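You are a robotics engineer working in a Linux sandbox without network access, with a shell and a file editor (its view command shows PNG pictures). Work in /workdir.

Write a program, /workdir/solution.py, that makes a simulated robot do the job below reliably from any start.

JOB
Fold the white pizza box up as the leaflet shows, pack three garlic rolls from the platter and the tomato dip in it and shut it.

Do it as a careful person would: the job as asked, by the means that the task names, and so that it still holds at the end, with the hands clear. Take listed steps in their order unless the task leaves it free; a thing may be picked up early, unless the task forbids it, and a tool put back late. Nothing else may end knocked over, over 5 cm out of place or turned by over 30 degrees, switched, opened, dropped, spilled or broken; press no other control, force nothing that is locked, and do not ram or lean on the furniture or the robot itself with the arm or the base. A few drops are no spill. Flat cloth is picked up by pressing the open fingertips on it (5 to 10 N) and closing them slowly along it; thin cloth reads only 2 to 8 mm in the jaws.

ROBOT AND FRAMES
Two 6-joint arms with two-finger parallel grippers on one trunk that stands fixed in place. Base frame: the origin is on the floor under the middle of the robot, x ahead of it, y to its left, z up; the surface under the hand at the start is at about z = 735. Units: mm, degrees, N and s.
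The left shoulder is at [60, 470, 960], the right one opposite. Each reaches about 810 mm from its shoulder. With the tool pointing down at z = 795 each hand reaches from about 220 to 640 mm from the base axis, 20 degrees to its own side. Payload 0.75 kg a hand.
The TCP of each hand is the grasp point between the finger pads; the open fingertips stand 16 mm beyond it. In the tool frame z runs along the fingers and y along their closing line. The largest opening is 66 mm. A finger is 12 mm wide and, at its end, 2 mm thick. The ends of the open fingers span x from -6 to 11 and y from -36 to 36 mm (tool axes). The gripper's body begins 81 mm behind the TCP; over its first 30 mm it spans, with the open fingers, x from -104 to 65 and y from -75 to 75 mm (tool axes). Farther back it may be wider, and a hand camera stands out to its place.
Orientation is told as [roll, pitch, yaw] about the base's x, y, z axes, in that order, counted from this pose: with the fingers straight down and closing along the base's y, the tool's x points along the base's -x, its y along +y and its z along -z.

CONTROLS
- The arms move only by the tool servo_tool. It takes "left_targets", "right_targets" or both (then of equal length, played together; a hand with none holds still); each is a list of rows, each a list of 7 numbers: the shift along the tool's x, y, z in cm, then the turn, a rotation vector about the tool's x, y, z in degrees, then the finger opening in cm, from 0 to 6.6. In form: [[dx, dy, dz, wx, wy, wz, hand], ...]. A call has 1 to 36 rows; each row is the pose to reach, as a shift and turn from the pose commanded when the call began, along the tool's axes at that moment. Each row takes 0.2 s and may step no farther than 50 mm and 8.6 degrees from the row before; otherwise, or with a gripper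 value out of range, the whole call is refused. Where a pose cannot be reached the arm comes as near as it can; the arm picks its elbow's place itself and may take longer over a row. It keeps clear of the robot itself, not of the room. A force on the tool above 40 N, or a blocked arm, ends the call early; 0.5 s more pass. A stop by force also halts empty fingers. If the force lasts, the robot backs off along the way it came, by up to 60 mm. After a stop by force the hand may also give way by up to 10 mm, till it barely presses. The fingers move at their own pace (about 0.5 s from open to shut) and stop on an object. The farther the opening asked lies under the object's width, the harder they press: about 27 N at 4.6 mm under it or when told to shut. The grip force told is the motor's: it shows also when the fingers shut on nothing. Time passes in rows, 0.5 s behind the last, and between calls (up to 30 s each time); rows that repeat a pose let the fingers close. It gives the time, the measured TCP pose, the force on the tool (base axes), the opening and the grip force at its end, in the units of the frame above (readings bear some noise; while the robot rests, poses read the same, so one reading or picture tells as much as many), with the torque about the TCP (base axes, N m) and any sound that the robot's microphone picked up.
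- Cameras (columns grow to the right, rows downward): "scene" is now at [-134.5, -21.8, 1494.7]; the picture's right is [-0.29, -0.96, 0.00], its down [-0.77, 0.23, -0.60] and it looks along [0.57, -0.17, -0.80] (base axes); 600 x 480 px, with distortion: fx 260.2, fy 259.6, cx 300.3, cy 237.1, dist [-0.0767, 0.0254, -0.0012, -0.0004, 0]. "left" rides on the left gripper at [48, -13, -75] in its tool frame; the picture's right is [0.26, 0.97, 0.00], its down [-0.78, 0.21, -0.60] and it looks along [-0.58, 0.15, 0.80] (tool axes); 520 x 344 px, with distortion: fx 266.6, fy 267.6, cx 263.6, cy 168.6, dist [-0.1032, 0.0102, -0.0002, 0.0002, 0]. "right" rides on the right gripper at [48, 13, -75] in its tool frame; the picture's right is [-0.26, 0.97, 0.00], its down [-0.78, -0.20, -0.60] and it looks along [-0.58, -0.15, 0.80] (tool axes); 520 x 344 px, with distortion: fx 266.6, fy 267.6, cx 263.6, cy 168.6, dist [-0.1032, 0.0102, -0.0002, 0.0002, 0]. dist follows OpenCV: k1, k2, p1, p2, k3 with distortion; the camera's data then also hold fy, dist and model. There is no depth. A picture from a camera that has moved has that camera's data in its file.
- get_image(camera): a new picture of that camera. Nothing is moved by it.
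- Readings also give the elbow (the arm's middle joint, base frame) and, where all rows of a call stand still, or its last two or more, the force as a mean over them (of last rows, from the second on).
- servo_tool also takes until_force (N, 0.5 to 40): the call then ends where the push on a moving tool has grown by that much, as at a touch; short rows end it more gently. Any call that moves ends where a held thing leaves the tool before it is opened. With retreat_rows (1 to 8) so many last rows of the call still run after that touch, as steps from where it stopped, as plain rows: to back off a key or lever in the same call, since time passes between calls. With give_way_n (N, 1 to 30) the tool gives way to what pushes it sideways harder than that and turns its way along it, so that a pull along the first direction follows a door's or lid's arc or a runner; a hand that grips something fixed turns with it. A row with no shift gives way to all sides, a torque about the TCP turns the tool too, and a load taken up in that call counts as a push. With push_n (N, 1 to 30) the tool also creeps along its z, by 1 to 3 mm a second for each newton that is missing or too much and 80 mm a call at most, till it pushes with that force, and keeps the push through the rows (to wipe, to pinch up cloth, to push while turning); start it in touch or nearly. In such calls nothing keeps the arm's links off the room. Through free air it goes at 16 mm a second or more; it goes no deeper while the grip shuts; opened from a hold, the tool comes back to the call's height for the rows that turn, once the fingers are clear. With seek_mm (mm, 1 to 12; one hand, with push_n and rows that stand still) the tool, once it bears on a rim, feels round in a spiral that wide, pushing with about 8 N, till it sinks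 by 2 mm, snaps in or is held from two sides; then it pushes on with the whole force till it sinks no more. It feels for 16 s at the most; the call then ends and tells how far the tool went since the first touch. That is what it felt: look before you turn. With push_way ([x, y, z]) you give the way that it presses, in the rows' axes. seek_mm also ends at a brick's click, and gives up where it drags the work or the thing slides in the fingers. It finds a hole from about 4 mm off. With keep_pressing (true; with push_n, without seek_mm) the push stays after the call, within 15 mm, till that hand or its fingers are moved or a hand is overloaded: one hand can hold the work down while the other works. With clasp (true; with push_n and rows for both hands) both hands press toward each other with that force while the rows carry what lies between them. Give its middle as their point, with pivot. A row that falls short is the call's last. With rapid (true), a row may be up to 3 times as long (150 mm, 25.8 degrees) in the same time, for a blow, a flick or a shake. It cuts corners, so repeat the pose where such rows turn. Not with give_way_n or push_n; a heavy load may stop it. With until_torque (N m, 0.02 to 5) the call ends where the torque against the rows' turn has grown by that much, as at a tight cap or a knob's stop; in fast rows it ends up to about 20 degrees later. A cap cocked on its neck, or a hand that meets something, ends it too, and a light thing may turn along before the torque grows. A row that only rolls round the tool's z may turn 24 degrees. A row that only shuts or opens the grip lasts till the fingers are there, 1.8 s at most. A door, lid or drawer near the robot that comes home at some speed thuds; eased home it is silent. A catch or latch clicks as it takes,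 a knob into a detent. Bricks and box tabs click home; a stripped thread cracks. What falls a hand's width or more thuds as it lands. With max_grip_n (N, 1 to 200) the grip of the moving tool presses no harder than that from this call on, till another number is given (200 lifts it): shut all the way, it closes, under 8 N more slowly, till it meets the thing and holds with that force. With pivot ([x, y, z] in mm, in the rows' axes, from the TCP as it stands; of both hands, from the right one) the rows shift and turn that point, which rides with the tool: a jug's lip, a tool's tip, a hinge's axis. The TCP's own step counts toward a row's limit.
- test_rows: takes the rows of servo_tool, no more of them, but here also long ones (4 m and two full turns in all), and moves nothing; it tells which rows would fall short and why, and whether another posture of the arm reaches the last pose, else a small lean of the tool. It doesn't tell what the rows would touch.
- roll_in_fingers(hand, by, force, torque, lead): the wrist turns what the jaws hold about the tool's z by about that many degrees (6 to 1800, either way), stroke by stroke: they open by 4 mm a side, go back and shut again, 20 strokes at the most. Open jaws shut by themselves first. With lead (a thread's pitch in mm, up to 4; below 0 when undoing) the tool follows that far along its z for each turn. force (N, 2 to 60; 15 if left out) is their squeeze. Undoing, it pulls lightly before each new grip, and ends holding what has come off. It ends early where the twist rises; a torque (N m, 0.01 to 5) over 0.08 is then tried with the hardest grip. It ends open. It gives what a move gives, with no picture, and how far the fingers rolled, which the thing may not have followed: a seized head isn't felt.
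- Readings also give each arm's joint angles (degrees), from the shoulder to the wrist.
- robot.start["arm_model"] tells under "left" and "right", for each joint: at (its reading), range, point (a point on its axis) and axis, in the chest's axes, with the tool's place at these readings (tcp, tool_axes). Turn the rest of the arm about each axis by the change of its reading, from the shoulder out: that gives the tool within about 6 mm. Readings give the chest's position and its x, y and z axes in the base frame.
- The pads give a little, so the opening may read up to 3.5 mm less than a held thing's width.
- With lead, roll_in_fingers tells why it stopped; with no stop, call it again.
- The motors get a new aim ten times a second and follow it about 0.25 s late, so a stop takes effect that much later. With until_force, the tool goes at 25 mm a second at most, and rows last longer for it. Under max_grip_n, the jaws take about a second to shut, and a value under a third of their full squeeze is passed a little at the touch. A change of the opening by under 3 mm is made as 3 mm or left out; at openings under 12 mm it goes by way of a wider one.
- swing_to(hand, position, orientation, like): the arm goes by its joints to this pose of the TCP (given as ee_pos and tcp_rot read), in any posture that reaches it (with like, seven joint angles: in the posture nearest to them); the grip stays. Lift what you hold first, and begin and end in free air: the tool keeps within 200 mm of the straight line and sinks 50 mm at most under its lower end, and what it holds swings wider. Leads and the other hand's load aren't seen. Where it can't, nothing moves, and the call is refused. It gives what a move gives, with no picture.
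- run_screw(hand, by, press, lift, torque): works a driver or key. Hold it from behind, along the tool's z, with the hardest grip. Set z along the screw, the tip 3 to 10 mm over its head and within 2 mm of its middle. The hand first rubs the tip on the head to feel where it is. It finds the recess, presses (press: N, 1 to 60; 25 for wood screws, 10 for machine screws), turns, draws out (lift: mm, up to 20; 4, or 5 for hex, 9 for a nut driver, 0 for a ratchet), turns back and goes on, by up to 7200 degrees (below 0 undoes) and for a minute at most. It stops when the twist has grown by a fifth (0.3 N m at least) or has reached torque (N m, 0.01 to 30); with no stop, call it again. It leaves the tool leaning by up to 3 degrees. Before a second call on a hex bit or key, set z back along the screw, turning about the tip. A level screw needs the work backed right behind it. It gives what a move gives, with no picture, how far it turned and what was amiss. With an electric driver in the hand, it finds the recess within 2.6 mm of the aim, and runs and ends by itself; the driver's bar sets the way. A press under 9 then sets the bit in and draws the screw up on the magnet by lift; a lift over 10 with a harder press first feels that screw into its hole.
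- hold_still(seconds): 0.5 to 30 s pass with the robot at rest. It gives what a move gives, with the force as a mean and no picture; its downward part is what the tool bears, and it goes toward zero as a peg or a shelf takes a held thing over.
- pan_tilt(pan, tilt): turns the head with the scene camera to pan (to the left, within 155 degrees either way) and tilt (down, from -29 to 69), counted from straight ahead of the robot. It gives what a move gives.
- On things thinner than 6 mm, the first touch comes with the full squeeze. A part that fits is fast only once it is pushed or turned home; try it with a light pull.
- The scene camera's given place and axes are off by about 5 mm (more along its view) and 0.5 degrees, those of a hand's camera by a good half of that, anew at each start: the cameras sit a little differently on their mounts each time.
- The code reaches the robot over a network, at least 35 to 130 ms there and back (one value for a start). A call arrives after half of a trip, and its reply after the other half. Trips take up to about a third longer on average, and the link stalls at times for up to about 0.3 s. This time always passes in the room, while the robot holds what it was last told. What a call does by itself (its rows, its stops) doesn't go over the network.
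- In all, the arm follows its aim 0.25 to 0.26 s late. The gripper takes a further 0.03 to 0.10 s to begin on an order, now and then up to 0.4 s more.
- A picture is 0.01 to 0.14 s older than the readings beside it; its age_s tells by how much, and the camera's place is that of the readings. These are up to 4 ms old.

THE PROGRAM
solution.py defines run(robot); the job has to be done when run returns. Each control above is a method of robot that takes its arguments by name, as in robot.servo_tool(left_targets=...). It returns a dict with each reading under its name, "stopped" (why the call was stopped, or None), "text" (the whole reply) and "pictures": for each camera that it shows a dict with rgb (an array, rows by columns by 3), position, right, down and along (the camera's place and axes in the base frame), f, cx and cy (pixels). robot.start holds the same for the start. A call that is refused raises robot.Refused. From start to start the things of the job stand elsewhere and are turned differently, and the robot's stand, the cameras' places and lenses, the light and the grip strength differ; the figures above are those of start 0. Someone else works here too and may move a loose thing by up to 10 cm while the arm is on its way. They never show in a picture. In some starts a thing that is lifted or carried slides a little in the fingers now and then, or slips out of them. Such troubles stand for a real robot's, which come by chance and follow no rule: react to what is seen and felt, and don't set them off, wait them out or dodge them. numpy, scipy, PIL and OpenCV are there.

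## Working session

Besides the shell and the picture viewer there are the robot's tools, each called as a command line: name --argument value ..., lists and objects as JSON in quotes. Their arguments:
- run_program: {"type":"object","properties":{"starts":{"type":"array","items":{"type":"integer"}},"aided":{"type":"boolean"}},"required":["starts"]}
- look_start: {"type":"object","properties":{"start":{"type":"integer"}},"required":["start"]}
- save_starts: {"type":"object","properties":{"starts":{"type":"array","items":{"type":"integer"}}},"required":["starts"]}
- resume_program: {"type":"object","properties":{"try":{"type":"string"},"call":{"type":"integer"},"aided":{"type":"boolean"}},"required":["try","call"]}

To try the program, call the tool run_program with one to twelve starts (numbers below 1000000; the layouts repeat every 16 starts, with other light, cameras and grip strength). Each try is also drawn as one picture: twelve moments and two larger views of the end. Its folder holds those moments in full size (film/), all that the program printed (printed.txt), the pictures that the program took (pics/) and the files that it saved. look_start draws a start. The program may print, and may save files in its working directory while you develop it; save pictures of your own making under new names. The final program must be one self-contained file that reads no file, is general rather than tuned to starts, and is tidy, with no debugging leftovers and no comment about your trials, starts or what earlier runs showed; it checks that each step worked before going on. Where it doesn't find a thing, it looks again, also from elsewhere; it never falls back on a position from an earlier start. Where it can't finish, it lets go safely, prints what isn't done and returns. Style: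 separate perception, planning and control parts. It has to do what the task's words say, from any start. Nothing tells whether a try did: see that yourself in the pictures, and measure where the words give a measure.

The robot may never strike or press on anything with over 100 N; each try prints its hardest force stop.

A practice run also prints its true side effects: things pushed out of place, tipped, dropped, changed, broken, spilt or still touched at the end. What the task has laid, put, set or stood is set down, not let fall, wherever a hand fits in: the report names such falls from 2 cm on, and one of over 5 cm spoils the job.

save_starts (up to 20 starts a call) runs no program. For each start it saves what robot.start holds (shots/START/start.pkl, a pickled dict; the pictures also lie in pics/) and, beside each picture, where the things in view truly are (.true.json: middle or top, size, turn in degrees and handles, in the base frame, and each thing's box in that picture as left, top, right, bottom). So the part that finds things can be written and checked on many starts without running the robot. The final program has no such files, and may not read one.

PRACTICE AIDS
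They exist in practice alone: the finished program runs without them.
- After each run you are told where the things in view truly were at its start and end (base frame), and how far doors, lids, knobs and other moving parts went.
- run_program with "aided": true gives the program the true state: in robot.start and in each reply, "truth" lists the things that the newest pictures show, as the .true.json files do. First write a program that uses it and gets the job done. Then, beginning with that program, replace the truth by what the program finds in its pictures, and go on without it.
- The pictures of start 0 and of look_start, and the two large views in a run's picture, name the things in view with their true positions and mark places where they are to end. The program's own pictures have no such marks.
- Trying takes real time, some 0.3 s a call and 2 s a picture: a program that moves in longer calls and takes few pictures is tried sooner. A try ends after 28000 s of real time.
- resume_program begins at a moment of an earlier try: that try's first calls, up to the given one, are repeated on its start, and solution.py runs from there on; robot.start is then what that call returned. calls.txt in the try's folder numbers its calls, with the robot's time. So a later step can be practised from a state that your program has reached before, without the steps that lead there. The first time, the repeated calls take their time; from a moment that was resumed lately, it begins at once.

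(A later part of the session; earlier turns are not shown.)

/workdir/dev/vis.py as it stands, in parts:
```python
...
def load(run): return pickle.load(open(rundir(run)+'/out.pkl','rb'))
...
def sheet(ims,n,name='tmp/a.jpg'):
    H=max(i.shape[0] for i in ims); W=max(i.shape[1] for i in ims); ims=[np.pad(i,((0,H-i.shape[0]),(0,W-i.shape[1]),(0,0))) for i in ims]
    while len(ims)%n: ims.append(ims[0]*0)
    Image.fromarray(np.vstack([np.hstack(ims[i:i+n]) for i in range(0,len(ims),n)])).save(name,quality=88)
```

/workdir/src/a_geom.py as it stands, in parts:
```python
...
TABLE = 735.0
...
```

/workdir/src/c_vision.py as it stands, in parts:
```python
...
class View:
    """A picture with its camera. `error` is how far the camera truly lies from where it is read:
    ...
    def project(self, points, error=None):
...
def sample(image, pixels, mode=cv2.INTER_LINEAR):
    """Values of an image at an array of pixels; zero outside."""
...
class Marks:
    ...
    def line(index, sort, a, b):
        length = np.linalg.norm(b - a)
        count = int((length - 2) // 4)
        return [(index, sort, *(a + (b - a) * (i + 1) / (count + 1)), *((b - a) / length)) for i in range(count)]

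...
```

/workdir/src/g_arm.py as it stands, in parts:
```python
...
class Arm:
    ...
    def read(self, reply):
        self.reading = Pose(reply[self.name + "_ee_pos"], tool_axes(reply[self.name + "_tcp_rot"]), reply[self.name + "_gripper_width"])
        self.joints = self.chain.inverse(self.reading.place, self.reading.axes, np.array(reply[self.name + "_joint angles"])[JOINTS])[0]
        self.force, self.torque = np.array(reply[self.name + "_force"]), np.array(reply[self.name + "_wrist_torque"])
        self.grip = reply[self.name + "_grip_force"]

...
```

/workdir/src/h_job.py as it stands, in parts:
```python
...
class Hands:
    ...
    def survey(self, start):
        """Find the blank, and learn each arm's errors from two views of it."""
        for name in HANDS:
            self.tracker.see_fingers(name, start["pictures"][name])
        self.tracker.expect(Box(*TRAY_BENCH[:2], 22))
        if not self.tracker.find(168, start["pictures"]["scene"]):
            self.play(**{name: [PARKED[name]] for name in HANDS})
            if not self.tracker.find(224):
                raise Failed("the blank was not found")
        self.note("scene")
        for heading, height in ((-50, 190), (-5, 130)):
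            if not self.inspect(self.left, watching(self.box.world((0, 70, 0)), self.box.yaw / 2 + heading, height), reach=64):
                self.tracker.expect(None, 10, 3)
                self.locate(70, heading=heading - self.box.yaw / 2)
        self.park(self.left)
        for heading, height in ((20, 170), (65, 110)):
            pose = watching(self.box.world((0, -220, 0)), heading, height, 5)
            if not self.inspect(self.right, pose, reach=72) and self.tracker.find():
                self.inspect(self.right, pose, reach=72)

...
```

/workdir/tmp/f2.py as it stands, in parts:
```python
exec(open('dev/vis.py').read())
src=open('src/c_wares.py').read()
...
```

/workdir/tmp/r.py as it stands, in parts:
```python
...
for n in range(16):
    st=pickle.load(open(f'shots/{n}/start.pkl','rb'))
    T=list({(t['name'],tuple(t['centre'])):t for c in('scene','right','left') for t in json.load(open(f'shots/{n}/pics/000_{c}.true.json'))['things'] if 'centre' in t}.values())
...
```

View /workdir/tmp/a.jpg

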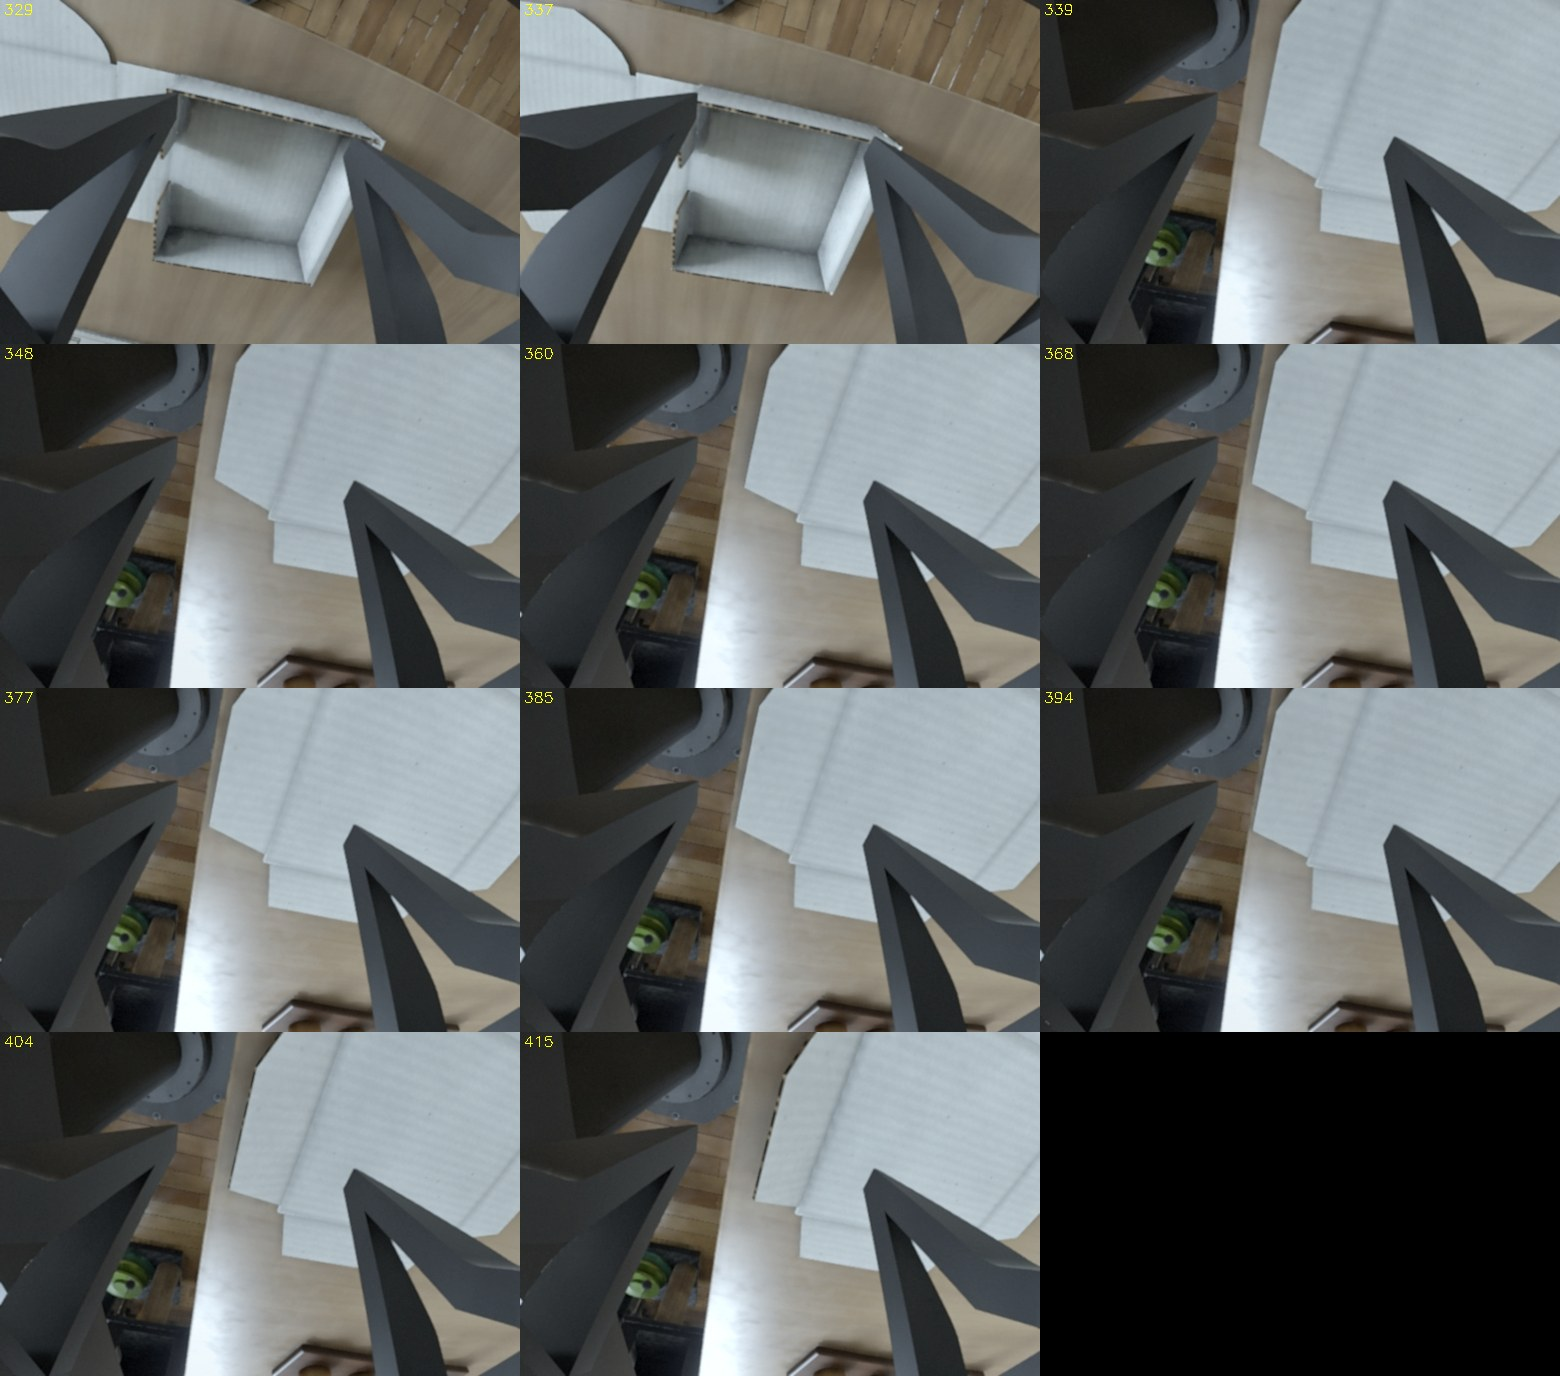

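```bash
cd /workdir && cat > tmp/g1.py <<'E'
exec(open('dev/vis.py').read())
ims=[]
for n in range(16):
    st=pickle.load(open(f'shots/{n}/start.pkl','rb')); v=View(st['pictures']['scene'])
    xs=np.arange(330,170,-1.0); ys=np.arange(500,-200,-2.0)
    g=np.stack(np.meshgrid(xs,ys,[TABLE],indexing='ij'),-1)[:,:,0]
    im=sample(v.rgb,v.project(g)).clip(0,255); im=(255*(im/255)**.7).astype(np.uint8); im=np.ascontiguousarray(im)
    for x in (200,220,240,260,280):
        for c in (0,110,190,330): cv2.line(im,(c,330-x),(c+12,330-x),(255,0,0) if x==260 else (0,0,255))
    cv2.putText(im,str(n),(3,14),0,.5,(255,255,0)); ims.append(np.pad(im,((0,4),(0,4),(0,0))))
sheet(ims,4)
E
python3 tmp/g1.py; cat dev/dry2.py dev/dryall.py
```

```text
import sys,json,runpy,pickle,os,io,contextlib,glob,traceback; sys.path.insert(0,'dev')
from dry import *
class Fake2(Fake):
    def servo_tool(s,left_targets=None,right_targets=None,**k):
        for rows in (left_targets,right_targets):
            if rows:
                assert len(rows)<=36; a=np.array([[0]*7]+rows)
                assert np.linalg.norm(np.diff(a[:,:3],axis=0),axis=1).max()<=5.0,'step'
        return Fake.servo_tool(s,left_targets,right_targets,**k)
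    def get_image(s,camera):
        r=Fake.get_image(s,camera); r['dry']=True; return r
if __name__=='__main__':
    a=sys.argv[1]
    if ':' in a:
        d=(glob.glob('runs/'+a.split(':')[0].replace('.','_start')) or glob.glob('runs/'+a.split(':')[0]+'*'))[0]; log=pickle.load(open(d+'/out.pkl','rb')); n=a.split(':')[1]; first=pickle.load(open(d+'/fits.pkl','rb')).get('first',0); log=log[:int(n)-first+1]
        st=dict([e[2] for e in log if 'left_ee_pos' in e[2]][-1]); st['truth']=log[-1][2]['truth']; N=int(d.split('start')[1].split('_')[0])%16
        st['arm_model']=pickle.load(open(f'shots/{N}/start.pkl','rb'))['arm_model']; f=Fake2(N,st)
    else: f=Fake2(int(a)%16)
    f.start['dry']=True
    g=runpy.run_path('solution.py'); os.chdir('tmp')
    with contextlib.redirect_stdout(io.StringIO()): g['run'](f)
    print('dry ok',f.n,'calls')
@guarded
def run(D):
    D.tracker.expect(Box(D.R.truth.x,D.R.truth.y,D.R.truth.yaw)); D.tracker.expect=(lambda f: lambda box=None,*a: f(box if box is None or box.yaw!=22 else None,*a))(D.tracker.expect)
    pinch=D.pinch_home
    def pinched(): pinch(); D.motion.clicks+=2; return True
    D.pinch_home=pinched
    def pack():
        D.park(D.left)
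        for p,slot in zip(((272,-372),(727,-327),(660,-182),(362,-215)),SLOTS):
            D.inventory(); p=vec(*p,747); D.move(D.right,[over_food(p,h,WIDE) for h in(170,0,72)]); pitch=pitch_for(p); D.move(D.right,[over_slot(D.box,slot,max(pitch - 16, min(pitch + 8, 12)),h,0) for h in(76,0,100)])
        try: D.loose=lambda *a:[]; D.sweep(ROLL)
        except Failed: pass
        D.park(D.right)
    D.pack=pack
    do_steps(D); print([l for l in LOG if l[:2]=='##' or 'FAIL' in l],file=sys.stderr)
```

View /workdir/tmp/a.jpg

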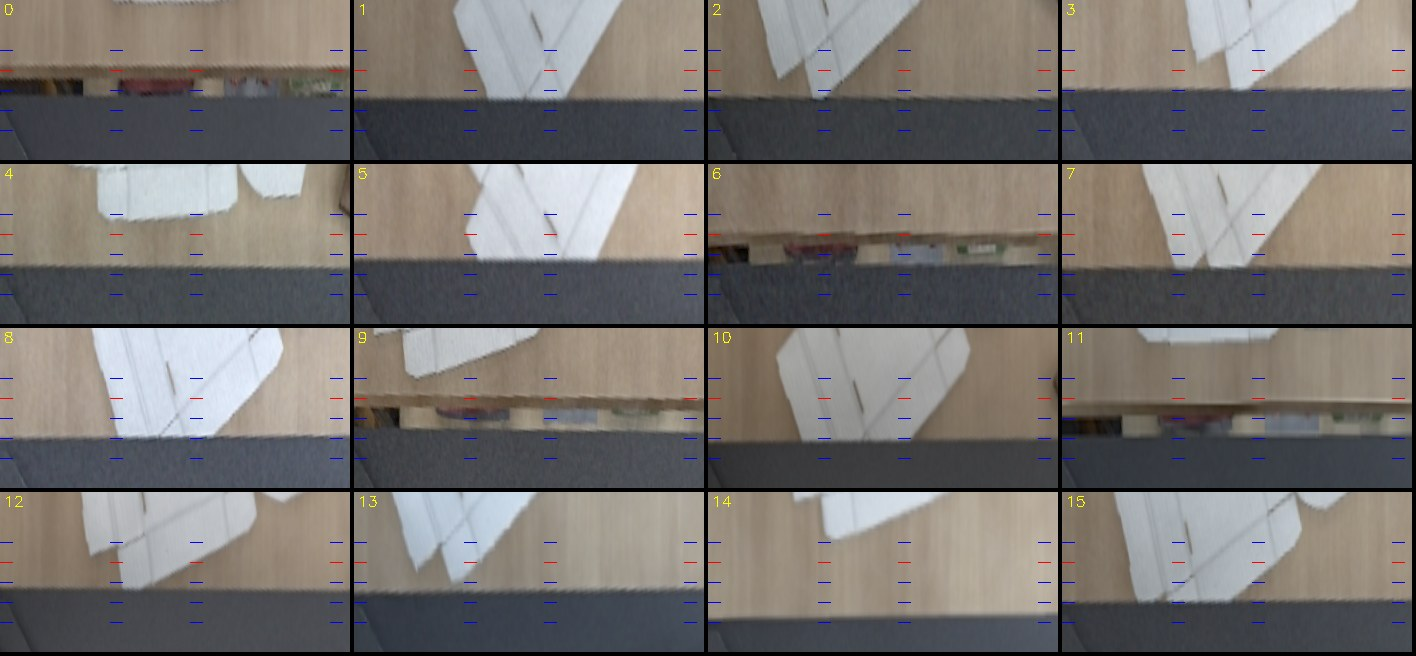

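```bash
cd /workdir && cat dev/lg.sh; sh dev/lg.sh 047.48 | grep -n -A70 'crease the wings' | cut -c1-200 | head -120
```

```text
# sh dev/lg.sh RUN[.START] [sed-range] [width] : compact log
f=runs/$(echo $1 | sed 's/\./_start/')/log.txt; [ -f $f ] || f=$(ls runs/$1*/log.txt | head -1)
grep -v "held thing" $f | sed -e 's/ T \[[^]]*\]//' -e 's/  */ /g' -e 's/\[ /[/g' | sed -n "${2:-1,\$}p" | cut -c1-${3:-170}
145:## 5 crease the wings and the flap n=270 t=503
146-272 506s inspect fit 156 0.79 d(1,-1,0) | (402,190,7) 
147-275 514s pinch tip [-80 10 21] F [-1 0 5] g 2/26 | (400,190,7) 
148-276 517s carried tip [-81 10 22] F [0 -1 5] g 2/26 | (391,314,0 z2 t1) 
149-279 522s inspect fit 146 0.78 d(1,0,1) | (391,314,0) 
150-281 526s hover near wing fit 54 0.89 d(0,-0,0) | (391,314,0) 
151-284 531s down tip [-62 -217 4] F [2 -1 24] g 65/0 | (391,314,0) 
152-285 532s squeeze tip [-65 -218 3] F [-4 3 26] g 60/7 | (390,314,0) 
153-287 537s lean 12 p25 tip [-65 -217 3] F [-4 5 26] g 52/14 | (390,314,0) Wn=16
154-288 538s lean 20 p30 tip [-65 -217 4] F [0 0 21] g 39/0 | (390,314,0) Wn=2
155-291 543s set fit 64 0.96 d(-1,-1,1) | (391,313,0) Wn=2
156-294 548s down tip [-66 -218 4] F [2 0 31] g 66/0 | (391,313,0) Wn=2
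157-295 550s squeeze tip [-72 -218 3] F [-2 -1 26] g 58/7 | (390,313,0) Wn=2
158-297 554s lean 12 p27 tip [-73 -218 3] F [-3 1 27] g 46/14 | (390,313,0) Wn=16
159-298 556s lean 20 p25 tip [-73 -217 3] F [-6 3 29] g 46/13 | (390,313,0) Wn=24
160-299 557s lean 28 p24 tip [-75 -217 4] F [-6 4 28] g 42/14 | (390,313,0) Wn=31
161-302 562s set fit 62 0.95 d(-1,-1,1) | (392,313,0) Wn=10
162-305 567s down tip [-64 -215 3] F [0 -2 27] g 66/0 | (392,313,0) Wn=10
163-306 569s squeeze tip [-66 -215 3] F [-2 -1 26] g 54/12 | (390,313,0) Wn=10
164-307 571s lean 18 p24 tip [-66 -215 3] F [-3 0 24] g 51/11 | (390,313,0) Wn=35
165-308 573s lean 36 p24 tip [-76 -215 4] F [-6 3 27] g 41/8 | (390,313,0) Wn=50
166-309 575s lean 52 p20 tip [-75 -216 4] F [-11 7 30] g 41/12 | (390,313,0) Wn=67
167-312 580s set fit 66 0.99 d(-1,-2,0) | (394,314,1) Wn=32
168-315 585s hover far wing fit 40 0.83 d(-0,-2,0) | (394,314,1) Wn=32
169-318 590s down tip [64 -220 3] F [-2 2 24] g 65/0 | (394,314,1) Wn=32
170-319 591s squeeze tip [65 -220 2] F [0 0 22] g 58/8 | (394,314,1) Wn=32
171-321 595s lean 12 p25 tip [65 -220 3] F [8 -5 26] g 57/13 | (394,314,1) Wf=19 Wn=32
172-322 597s lean 20 p24 tip [65 -220 3] F [5 -3 28] g 56/13 | (394,314,1) Wf=30 Wn=32
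173-323 599s lean 28 p26 tip [73 -220 3] F [10 -6 21] g 46/7 | (393,315,1) Wf=33 Wn=32
174-326 604s set fit 47 0.96 d(2,-1,-0) | (390,316,0) Wf=12 Wn=32
175-329 609s down tip [67 -217 3] F [1 0 21] g 66/0 | (390,316,0) Wf=12 Wn=32
176-330 610s squeeze tip [68 -217 2] F [5 -4 21] g 55/12 | (390,316,0) Wf=12 Wn=32
177-331 612s lean 18 p28 tip [68 -218 3] F [5 -4 23] g 53/12 | (390,316,0) Wf=39 Wn=32
178-332 614s lean 36 p30 tip [76 -218 4] F [10 -7 20] g 43/8 | (387,318,0) Wf=54 Wn=32
179-333 616s lean 52 p32 tip [78 -219 4] F [8 -4 22] g 40/11 | (384,319,0) Wf=68 Wn=32
180-336 621s set fit 47 1.00 d(3,-1,-0) | (380,320,0) Wf=31 Wn=32
181-339 627s inspect fit 129 0.79 d(-0,-2,0) | (380,320,0) Wf~31 Wn~32
182-342 634s hold tip [3 -310 4] F [-1 0 23] g 0/18 | (380,320,0) Wf=31 Wn=32
183-346 643s push fit 119 0.77 d(14,-2,-3) !Wf=31 | (365,321,3) Wf=134 Wn=32
184-347 644s press tip [38 -206 18] F [4 -2 4] g 30/1 | (365,321,3) Wf=151 Wn=32
185-348 645s press tip [33 -206 10] F [4 -1 4] g 29/2 | (365,321,3) Wf=169 Wn=32
186-349 646s press tip [32 -205 8] F [2 0 8] g 30/2 | (365,321,3) Wf=172 Wn=32
187-350 647s press tip [32 -205 8] F [3 2 11] g 30/1 | (365,321,3) Wf=172 Wn=32
188-351 648s press tip [32 -205 8] F [2 2 16] g 29/0 | (365,321,3) Wf=172 Wn=32
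189-356 661s push tip [-24 -205 32] F [0 0 5] g 30/0 | (389,317,-1) Wf=100 Wn=142
190-357 662s press tip [-22 -204 24] F [-1 0 3] g 30/0 | (389,317,-1) Wf=100 Wn=153
191-358 663s press tip [-24 -203 15] F [-1 0 6] g 29/0 | (389,317,-1) Wf=100 Wn=163
192-359 664s press tip [-24 -202 10] F [0 0 5] g 29/0 | (389,317,-1) Wf=100 Wn=170
193-360 665s press tip [-24 -202 9] F [0 0 4] g 29/0 | (389,317,-1) Wf=100 Wn=172
194-361 666s press tip [-24 -202 9] F [0 3 11] g 30/0 | (389,317,-1) Wf=100 Wn=172
195-367 679s inspect fit 116 0.85 d(1,-3,1) | (388,317,-1) Wf=100 Wn=100
196-369 684s hover flap fit 45 0.90 d(1,-3,1) | (388,317,-1) Wf=100 Wn=100
197-372 689s down tip [1 -279 3] F [2 0 24] g 65/0 | (388,317,-1) Wf=100 Wn=100
198-373 690s squeeze tip [1 -278 3] F [3 -1 26] g 55/7 | (388,316,-1) Wf=100 Wn=100
199-375 694s lean 12 p23 tip [1 -279 3] F [7 -7 25] g 54/13 | (388,317,-1) P=18 Wf=100 Wn=100
200-376 696s lean 20 p27 tip [-2 -288 3] F [4 -7 20] g 44/8 | (389,320,-1) P=24 Wf=100 Wn=100
201-377 698s lean 28 p27 tip [-2 -290 3] F [9 -11 24] g 42/15 | (388,322,-1) P=31 Wf=100 Wn=100
202-380 703s set fit 49 0.94 d(-0,-4,-0) | (388,327,-1) P=10 Wf=100 Wn=100
203-383 708s down tip [-3 -276 3] F [-4 6 27] g 65/0 | (388,327,-1) P=10 Wf=100 Wn=100
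204-384 710s squeeze tip [-3 -278 3] F [5 -9 24] g 55/12 | (388,326,-1) P=10 Wf=100 Wn=100
205-385 712s lean 18 p23 tip [-3 -278 3] F [5 -8 26] g 53/11 | (388,326,-1) P=36 Wf=100 Wn=100
206-386 714s lean 36 p26 tip [0 -288 4] F [3 -11 19] g 42/7 | (388,331,-2) P=50 Wf=100 Wn=100
207-387 715s lean 52 p28 tip [-1 -289 4] F [3 -7 23] g 40/12 | (388,335,-2) P=65 Wf=100 Wn=100
208-390 721s set fit 45 0.88 d(-0,-5,0) | (388,338,-2) P=29 Wf=100 Wn=100
209-393 728s down tip [1 -279 3] F [4 -6 26] g 58/0 | (388,338,-2) P=29 Wf=100 Wn=100
210-394 729s squeeze tip [1 -279 3] F [0 2 32] g 38/5 | (388,338,-2) P=48 Wf=100 Wn=100
211-395 731s lean 18 p21 tip [0 -279 3] F [2 -1 25] g 24/0 | (388,338,-2) P=86 Wf=100 Wn=100
212-396 734s close tip [0 -279 3] F [5 -7 21] g 15/0 | (388,338,-2) P=98 Wf=100 Wn=100
213-399 738s set fit 45 0.87 d(0,-4,0) | (387,344,-2) P=51 Wf=100 Wn=100
214-## 6 raise the back wall and the lid n=400 t=740
215-402 744s inspect fit 148 0.78 d(1,-2,0) | (387,344,-2) P~51
```

```bash
cd /workdir && cat > tmp/g2.py <<'E'
import re,glob
for f in sorted(glob.glob('runs/04[3-7]_*/log.txt')):
    L=open(f).read().split('\n'); N=int(f.split('start')[1].split('/')[0])
    out={}; cur=None; pend=None
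    for l in L:
        m=re.search(r'hover (\w+ ?\w*?) fit',l) or re.search(r'hover (\w+(?: side| wing)?)',l)
        if m: cur=m.group(1).strip()
        if ' down ' in l and cur and 'tip' in l and '## 7' not in l:
            b=re.search(r'\| \( *(-?\d+), *(-?\d+), *(-?\d+)',l)
            if b: pend=tuple(map(int,b.groups()))
        if re.search(r's set ',l) and cur and pend:
            key={'near side':'Sn','far side':'Sf','near wing':'Wn','far wing':'Wf','flap':'P','inner':'I'}.get(cur)
            a=re.search(key+r'[=~](-?\d+)',l) if key else None
            x,y,w=pend
            import math
            e={'Sn':x-135,'Sf':x+135,'Wn':x-121.5+217*math.sin(math.radians(w)),'Wf':x+121.5+217*math.sin(math.radians(w))}.get(key,y)
            out.setdefault(key,[]).append('%.0f:%s'%(e,a.group(1) if a else 0)); pend=None
    print(f[5:8],N,'L%d%s'%(N%16,'*' if N%16 in(0,6,9,11) else ''),' | '.join(k+' '+' '.join(out.get(k,[])) for k in ('Sn','Sf','Wn','Wf','P')))
E
python3 tmp/g2.py
```

```text
043 11 L11* Sn 281:9 288:27 299:51 | Sf 569:10 564:32 558:52 | Wn  | Wf  | P 
043 13 L13 Sn 271:11 271:33 274:47 | Sf 554:12 554:33 546:51 | Wn 274:12 272:34 | Wf 519:15 508:33 | P 
043 2 L2 Sn 265:4 262:28 266:26 284:19 296:25 308:27 318:26 | Sf  | Wn  | Wf  | P 
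043 20 L4 Sn 272:10 279:32 283:50 | Sf 552:7 549:29 542:50 | Wn 274:2 273:11 280:28 | Wf 528:10 518:31 | P 315:10 325:31 339:49
043 3 L3 Sn 268:8 276:32 283:48 | Sf 553:0 552:9 545:30 536:46 | Wn 270:0 272:10 278:32 | Wf 526:13 520:33 | P 312:10 326:32 336:50
043 5 L5 Sn 264:9 264:31 269:23 280:31 290:23 299:31 306:28 | Sf  | Wn  | Wf  | P 
043 7 L7 Sn 271:0 266:6 270:29 274:51 | Sf 545:6 543:28 535:51 | Wn 274:2 268:12 272:33 | Wf 518:11 509:32 | P 317:11 327:33 336:51
043 8 L8 Sn 267:10 270:32 269:35 277:49 | Sf 560:11 561:32 548:45 | Wn 272:2 270:16 268:34 | Wf 515:0 514:25 507:40 | P 
044 16 L0* Sn 279:10 287:31 296:50 | Sf 565:10 558:29 554:50 | Wn 275:4 272:14 281:32 | Wf 529:0 528:13 517:31 | P 323:3 324:25 331:38 336:52
044 17 L1 Sn 282:9 286:30 288:48 | Sf 555:6 551:27 545:41 | Wn 282:0 276:4 275:13 284:31 | Wf 530:8 519:29 | P 309:10 322:30 328:50
044 18 L2 Sn 271:7 275:29 289:49 271:49 | Sf 563:10 557:28 551:48 | Wn  | Wf  | P 
044 21 L5 Sn 271:6 274:28 278:40 | Sf 553:8 546:27 535:39 | Wn  | Wf  | P 
044 22 L6* Sn 280:10 285:30 289:48 | Sf 561:7 559:27 550:52 | Wn 273:3 272:13 275:32 | Wf 524:12 516:31 | P 317:10 326:32 331:50
044 24 L8 Sn 273:10 280:31 285:48 | Sf 555:7 550:27 544:41 | Wn 270:0 268:12 272:30 | Wf 522:8 515:28 | P 317:6 327:28 337:52
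044 25 L9* Sn 278:9 280:30 282:42 | Sf 558:10 550:29 545:41 | Wn  | Wf  | P 
044 27 L11* Sn 286:9 291:30 298:49 | Sf 569:10 564:29 555:50 | Wn 278:6 272:28 279:50 | Wf 524:11 516:31 | P 316:9 328:29 341:49
044 28 L12 Sn 273:7 277:28 279:49 | Sf 549:8 544:28 536:51 | Wn  | Wf  | P 
044 29 L13 Sn 276:12 280:30 287:42 | Sf 564:10 555:29 547:41 | Wn  | Wf  | P 
044 30 L14 Sn 277:0 272:0 269:9 271:30 274:41 | Sf 549:12 539:30 527:50 | Wn  | Wf  | P 
044 31 L15 Sn 272:7 281:26 289:48 | Sf 559:9 557:28 546:51 | Wn 274:10 278:30 | Wf 527:11 520:30 | P 314:12 325:31 335:51
045 34 L2 Sn 272:9 278:30 285:44 | Sf 561:7 553:27 545:40 | Wn 272:0 270:10 279:31 | Wf 530:2 530:26 519:39 | P 324:10 331:30 339:50
045 35 L3 Sn 272:7 274:30 284:49 | Sf 561:8 556:29 549:46 | Wn 274:5 272:12 278:32 | Wf 526:12 516:32 | P 312:9 323:28 338:51
045 36 L4 Sn 278:12 283:32 288:51 | Sf 557:11 549:30 540:50 | Wn 281:13 286:31 | Wf 534:11 525:31 | P 313:12 321:30 333:50
045 37 L5 Sn 270:8 272:30 276:51 | Sf 548:8 539:30 530:50 | Wn 266:0 264:13 268:31 | Wf 514:12 506:34 | P 318:10 328:31 334:51
045 39 L7 Sn 278:2 275:13 278:32 284:43 | Sf 559:12 552:30 542:50 | Wn 274:4 268:13 272:13 266:15 262:34 241:34 | Wf 507:14 498:32 | P 316:12 325:29 334:51
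045 41 L9* Sn 276:6 272:28 281:46 | Sf 550:0 549:8 543:28 532:48 | Wn 270:8 264:30 | Wf 519:11 509:30 | P 315:10 323:31 331:50
045 42 L10 Sn 275:8 276:30 282:44 | Sf 563:11 557:32 548:53 | Wn 273:11 277:11 272:31 | Wf 520:12 513:33 | P 321:13 331:31 317:49
045 43 L11* Sn 283:9 287:31 291:48 | Sf 560:7 554:27 547:52 | Wn 279:2 274:10 276:32 | Wf 520:12 514:31 | P 316:9 329:30 336:49
045 44 L12 Sn 278:7 279:28 280:47 | Sf 550:10 548:29 538:52 | Wn 272:7 272:30 | Wf 519:11 512:31 | P 313:10 321:30 329:51
045 45 L13 Sn 279:9 280:30 281:50 | Sf 555:11 551:28 542:55 | Wn  | Wf  | P 
045 46 L14 Sn 276:7 283:28 284:46 | Sf 554:8 550:28 541:52 | Wn 272:0 268:0 268:2 266:12 270:31 266:33 | Wf 518:8 505:28 | P 320:0 320:10 329:30 338:52
045 47 L15 Sn 272:10 273:30 275:44 | Sf 550:0 525:9 517:28 544:37 539:54 | Wn 276:11 278:31 | Wf 524:12 516:32 | P 319:10 332:29 317:50
046 45 L13 Sn  | Sf  | Wn  | Wf  | P 
047 48 L0* Sn 282:10 286:31 288:47 | Sf 556:10 550:30 542:51 | Wn 270:2 270:10 270:32 | Wf 519:12 512:31 | P 317:10 327:29 338:51
047 49 L1 Sn 279:9 279:30 284:44 | Sf 565:0 563:7 561:29 558:40 | Wn  | Wf  | P 
047 51 L3 Sn 277:8 281:28 281:49 | Sf 554:8 549:29 542:52 | Wn 276:0 280:0 280:0 280:0 286:10 288:31 | Wf 532:0 530:13 519:33 | P 307:0 308:10 319:31 331:51
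047 53 L5 Sn 269:12 269:30 273:50 | Sf 550:11 547:31 543:42 | Wn 269:15 264:33 | Wf 515:13 506:30 | P 325:10 337:30 347:43
047 54 L6* Sn 282:7 286:29 297:47 | Sf 565:8 559:28 553:40 | Wn 271:11 275:32 | Wf 524:14 516:32 | P 324:10 330:29 346:49
047 55 L7 Sn 277:0 276:11 278:32 280:43 | Sf 555:9 545:28 537:52 | Wn 278:3 274:15 276:33 276:33 | Wf 523:3 523:26 510:42 | P 315:13 322:31 331:52
047 56 L8 Sn 273:11 273:32 275:33 286:50 | Sf 557:12 556:31 548:50 | Wn 268:14 268:32 | Wf 517:14 519:30 | P 316:14 322:31 335:49
047 57 L9* Sn 277:8 278:28 279:46 | Sf 557:7 552:29 545:51 | Wn  | Wf  | P 
047 58 L10 Sn 274:6 272:28 277:41 | Sf 548:6 547:27 541:40 | Wn 271:0 266:12 268:33 | Wf 519:11 506:30 | P 322:9 328:29 339:50
047 61 L13 Sn 280:10 286:30 291:49 | Sf 559:6 551:26 543:40 | Wn 278:10 290:30 | Wf 539:15 525:32 | P 323:11 333:31 343:51
047 63 L15 Sn 273:10 276:28 276:46 | Sf 546:6 542:26 533:51 | Wn 274:5 274:28 276:39 | Wf 520:14 512:30 | P 316:8 327:29 335:53
047 79 L15 Sn 271:0 268:8 273:29 276:49 | Sf 549:9 545:29 543:42 | Wn 272:3 269:13 278:33 | Wf 524:12 517:31 | P 312:12 322:29 333:49
```

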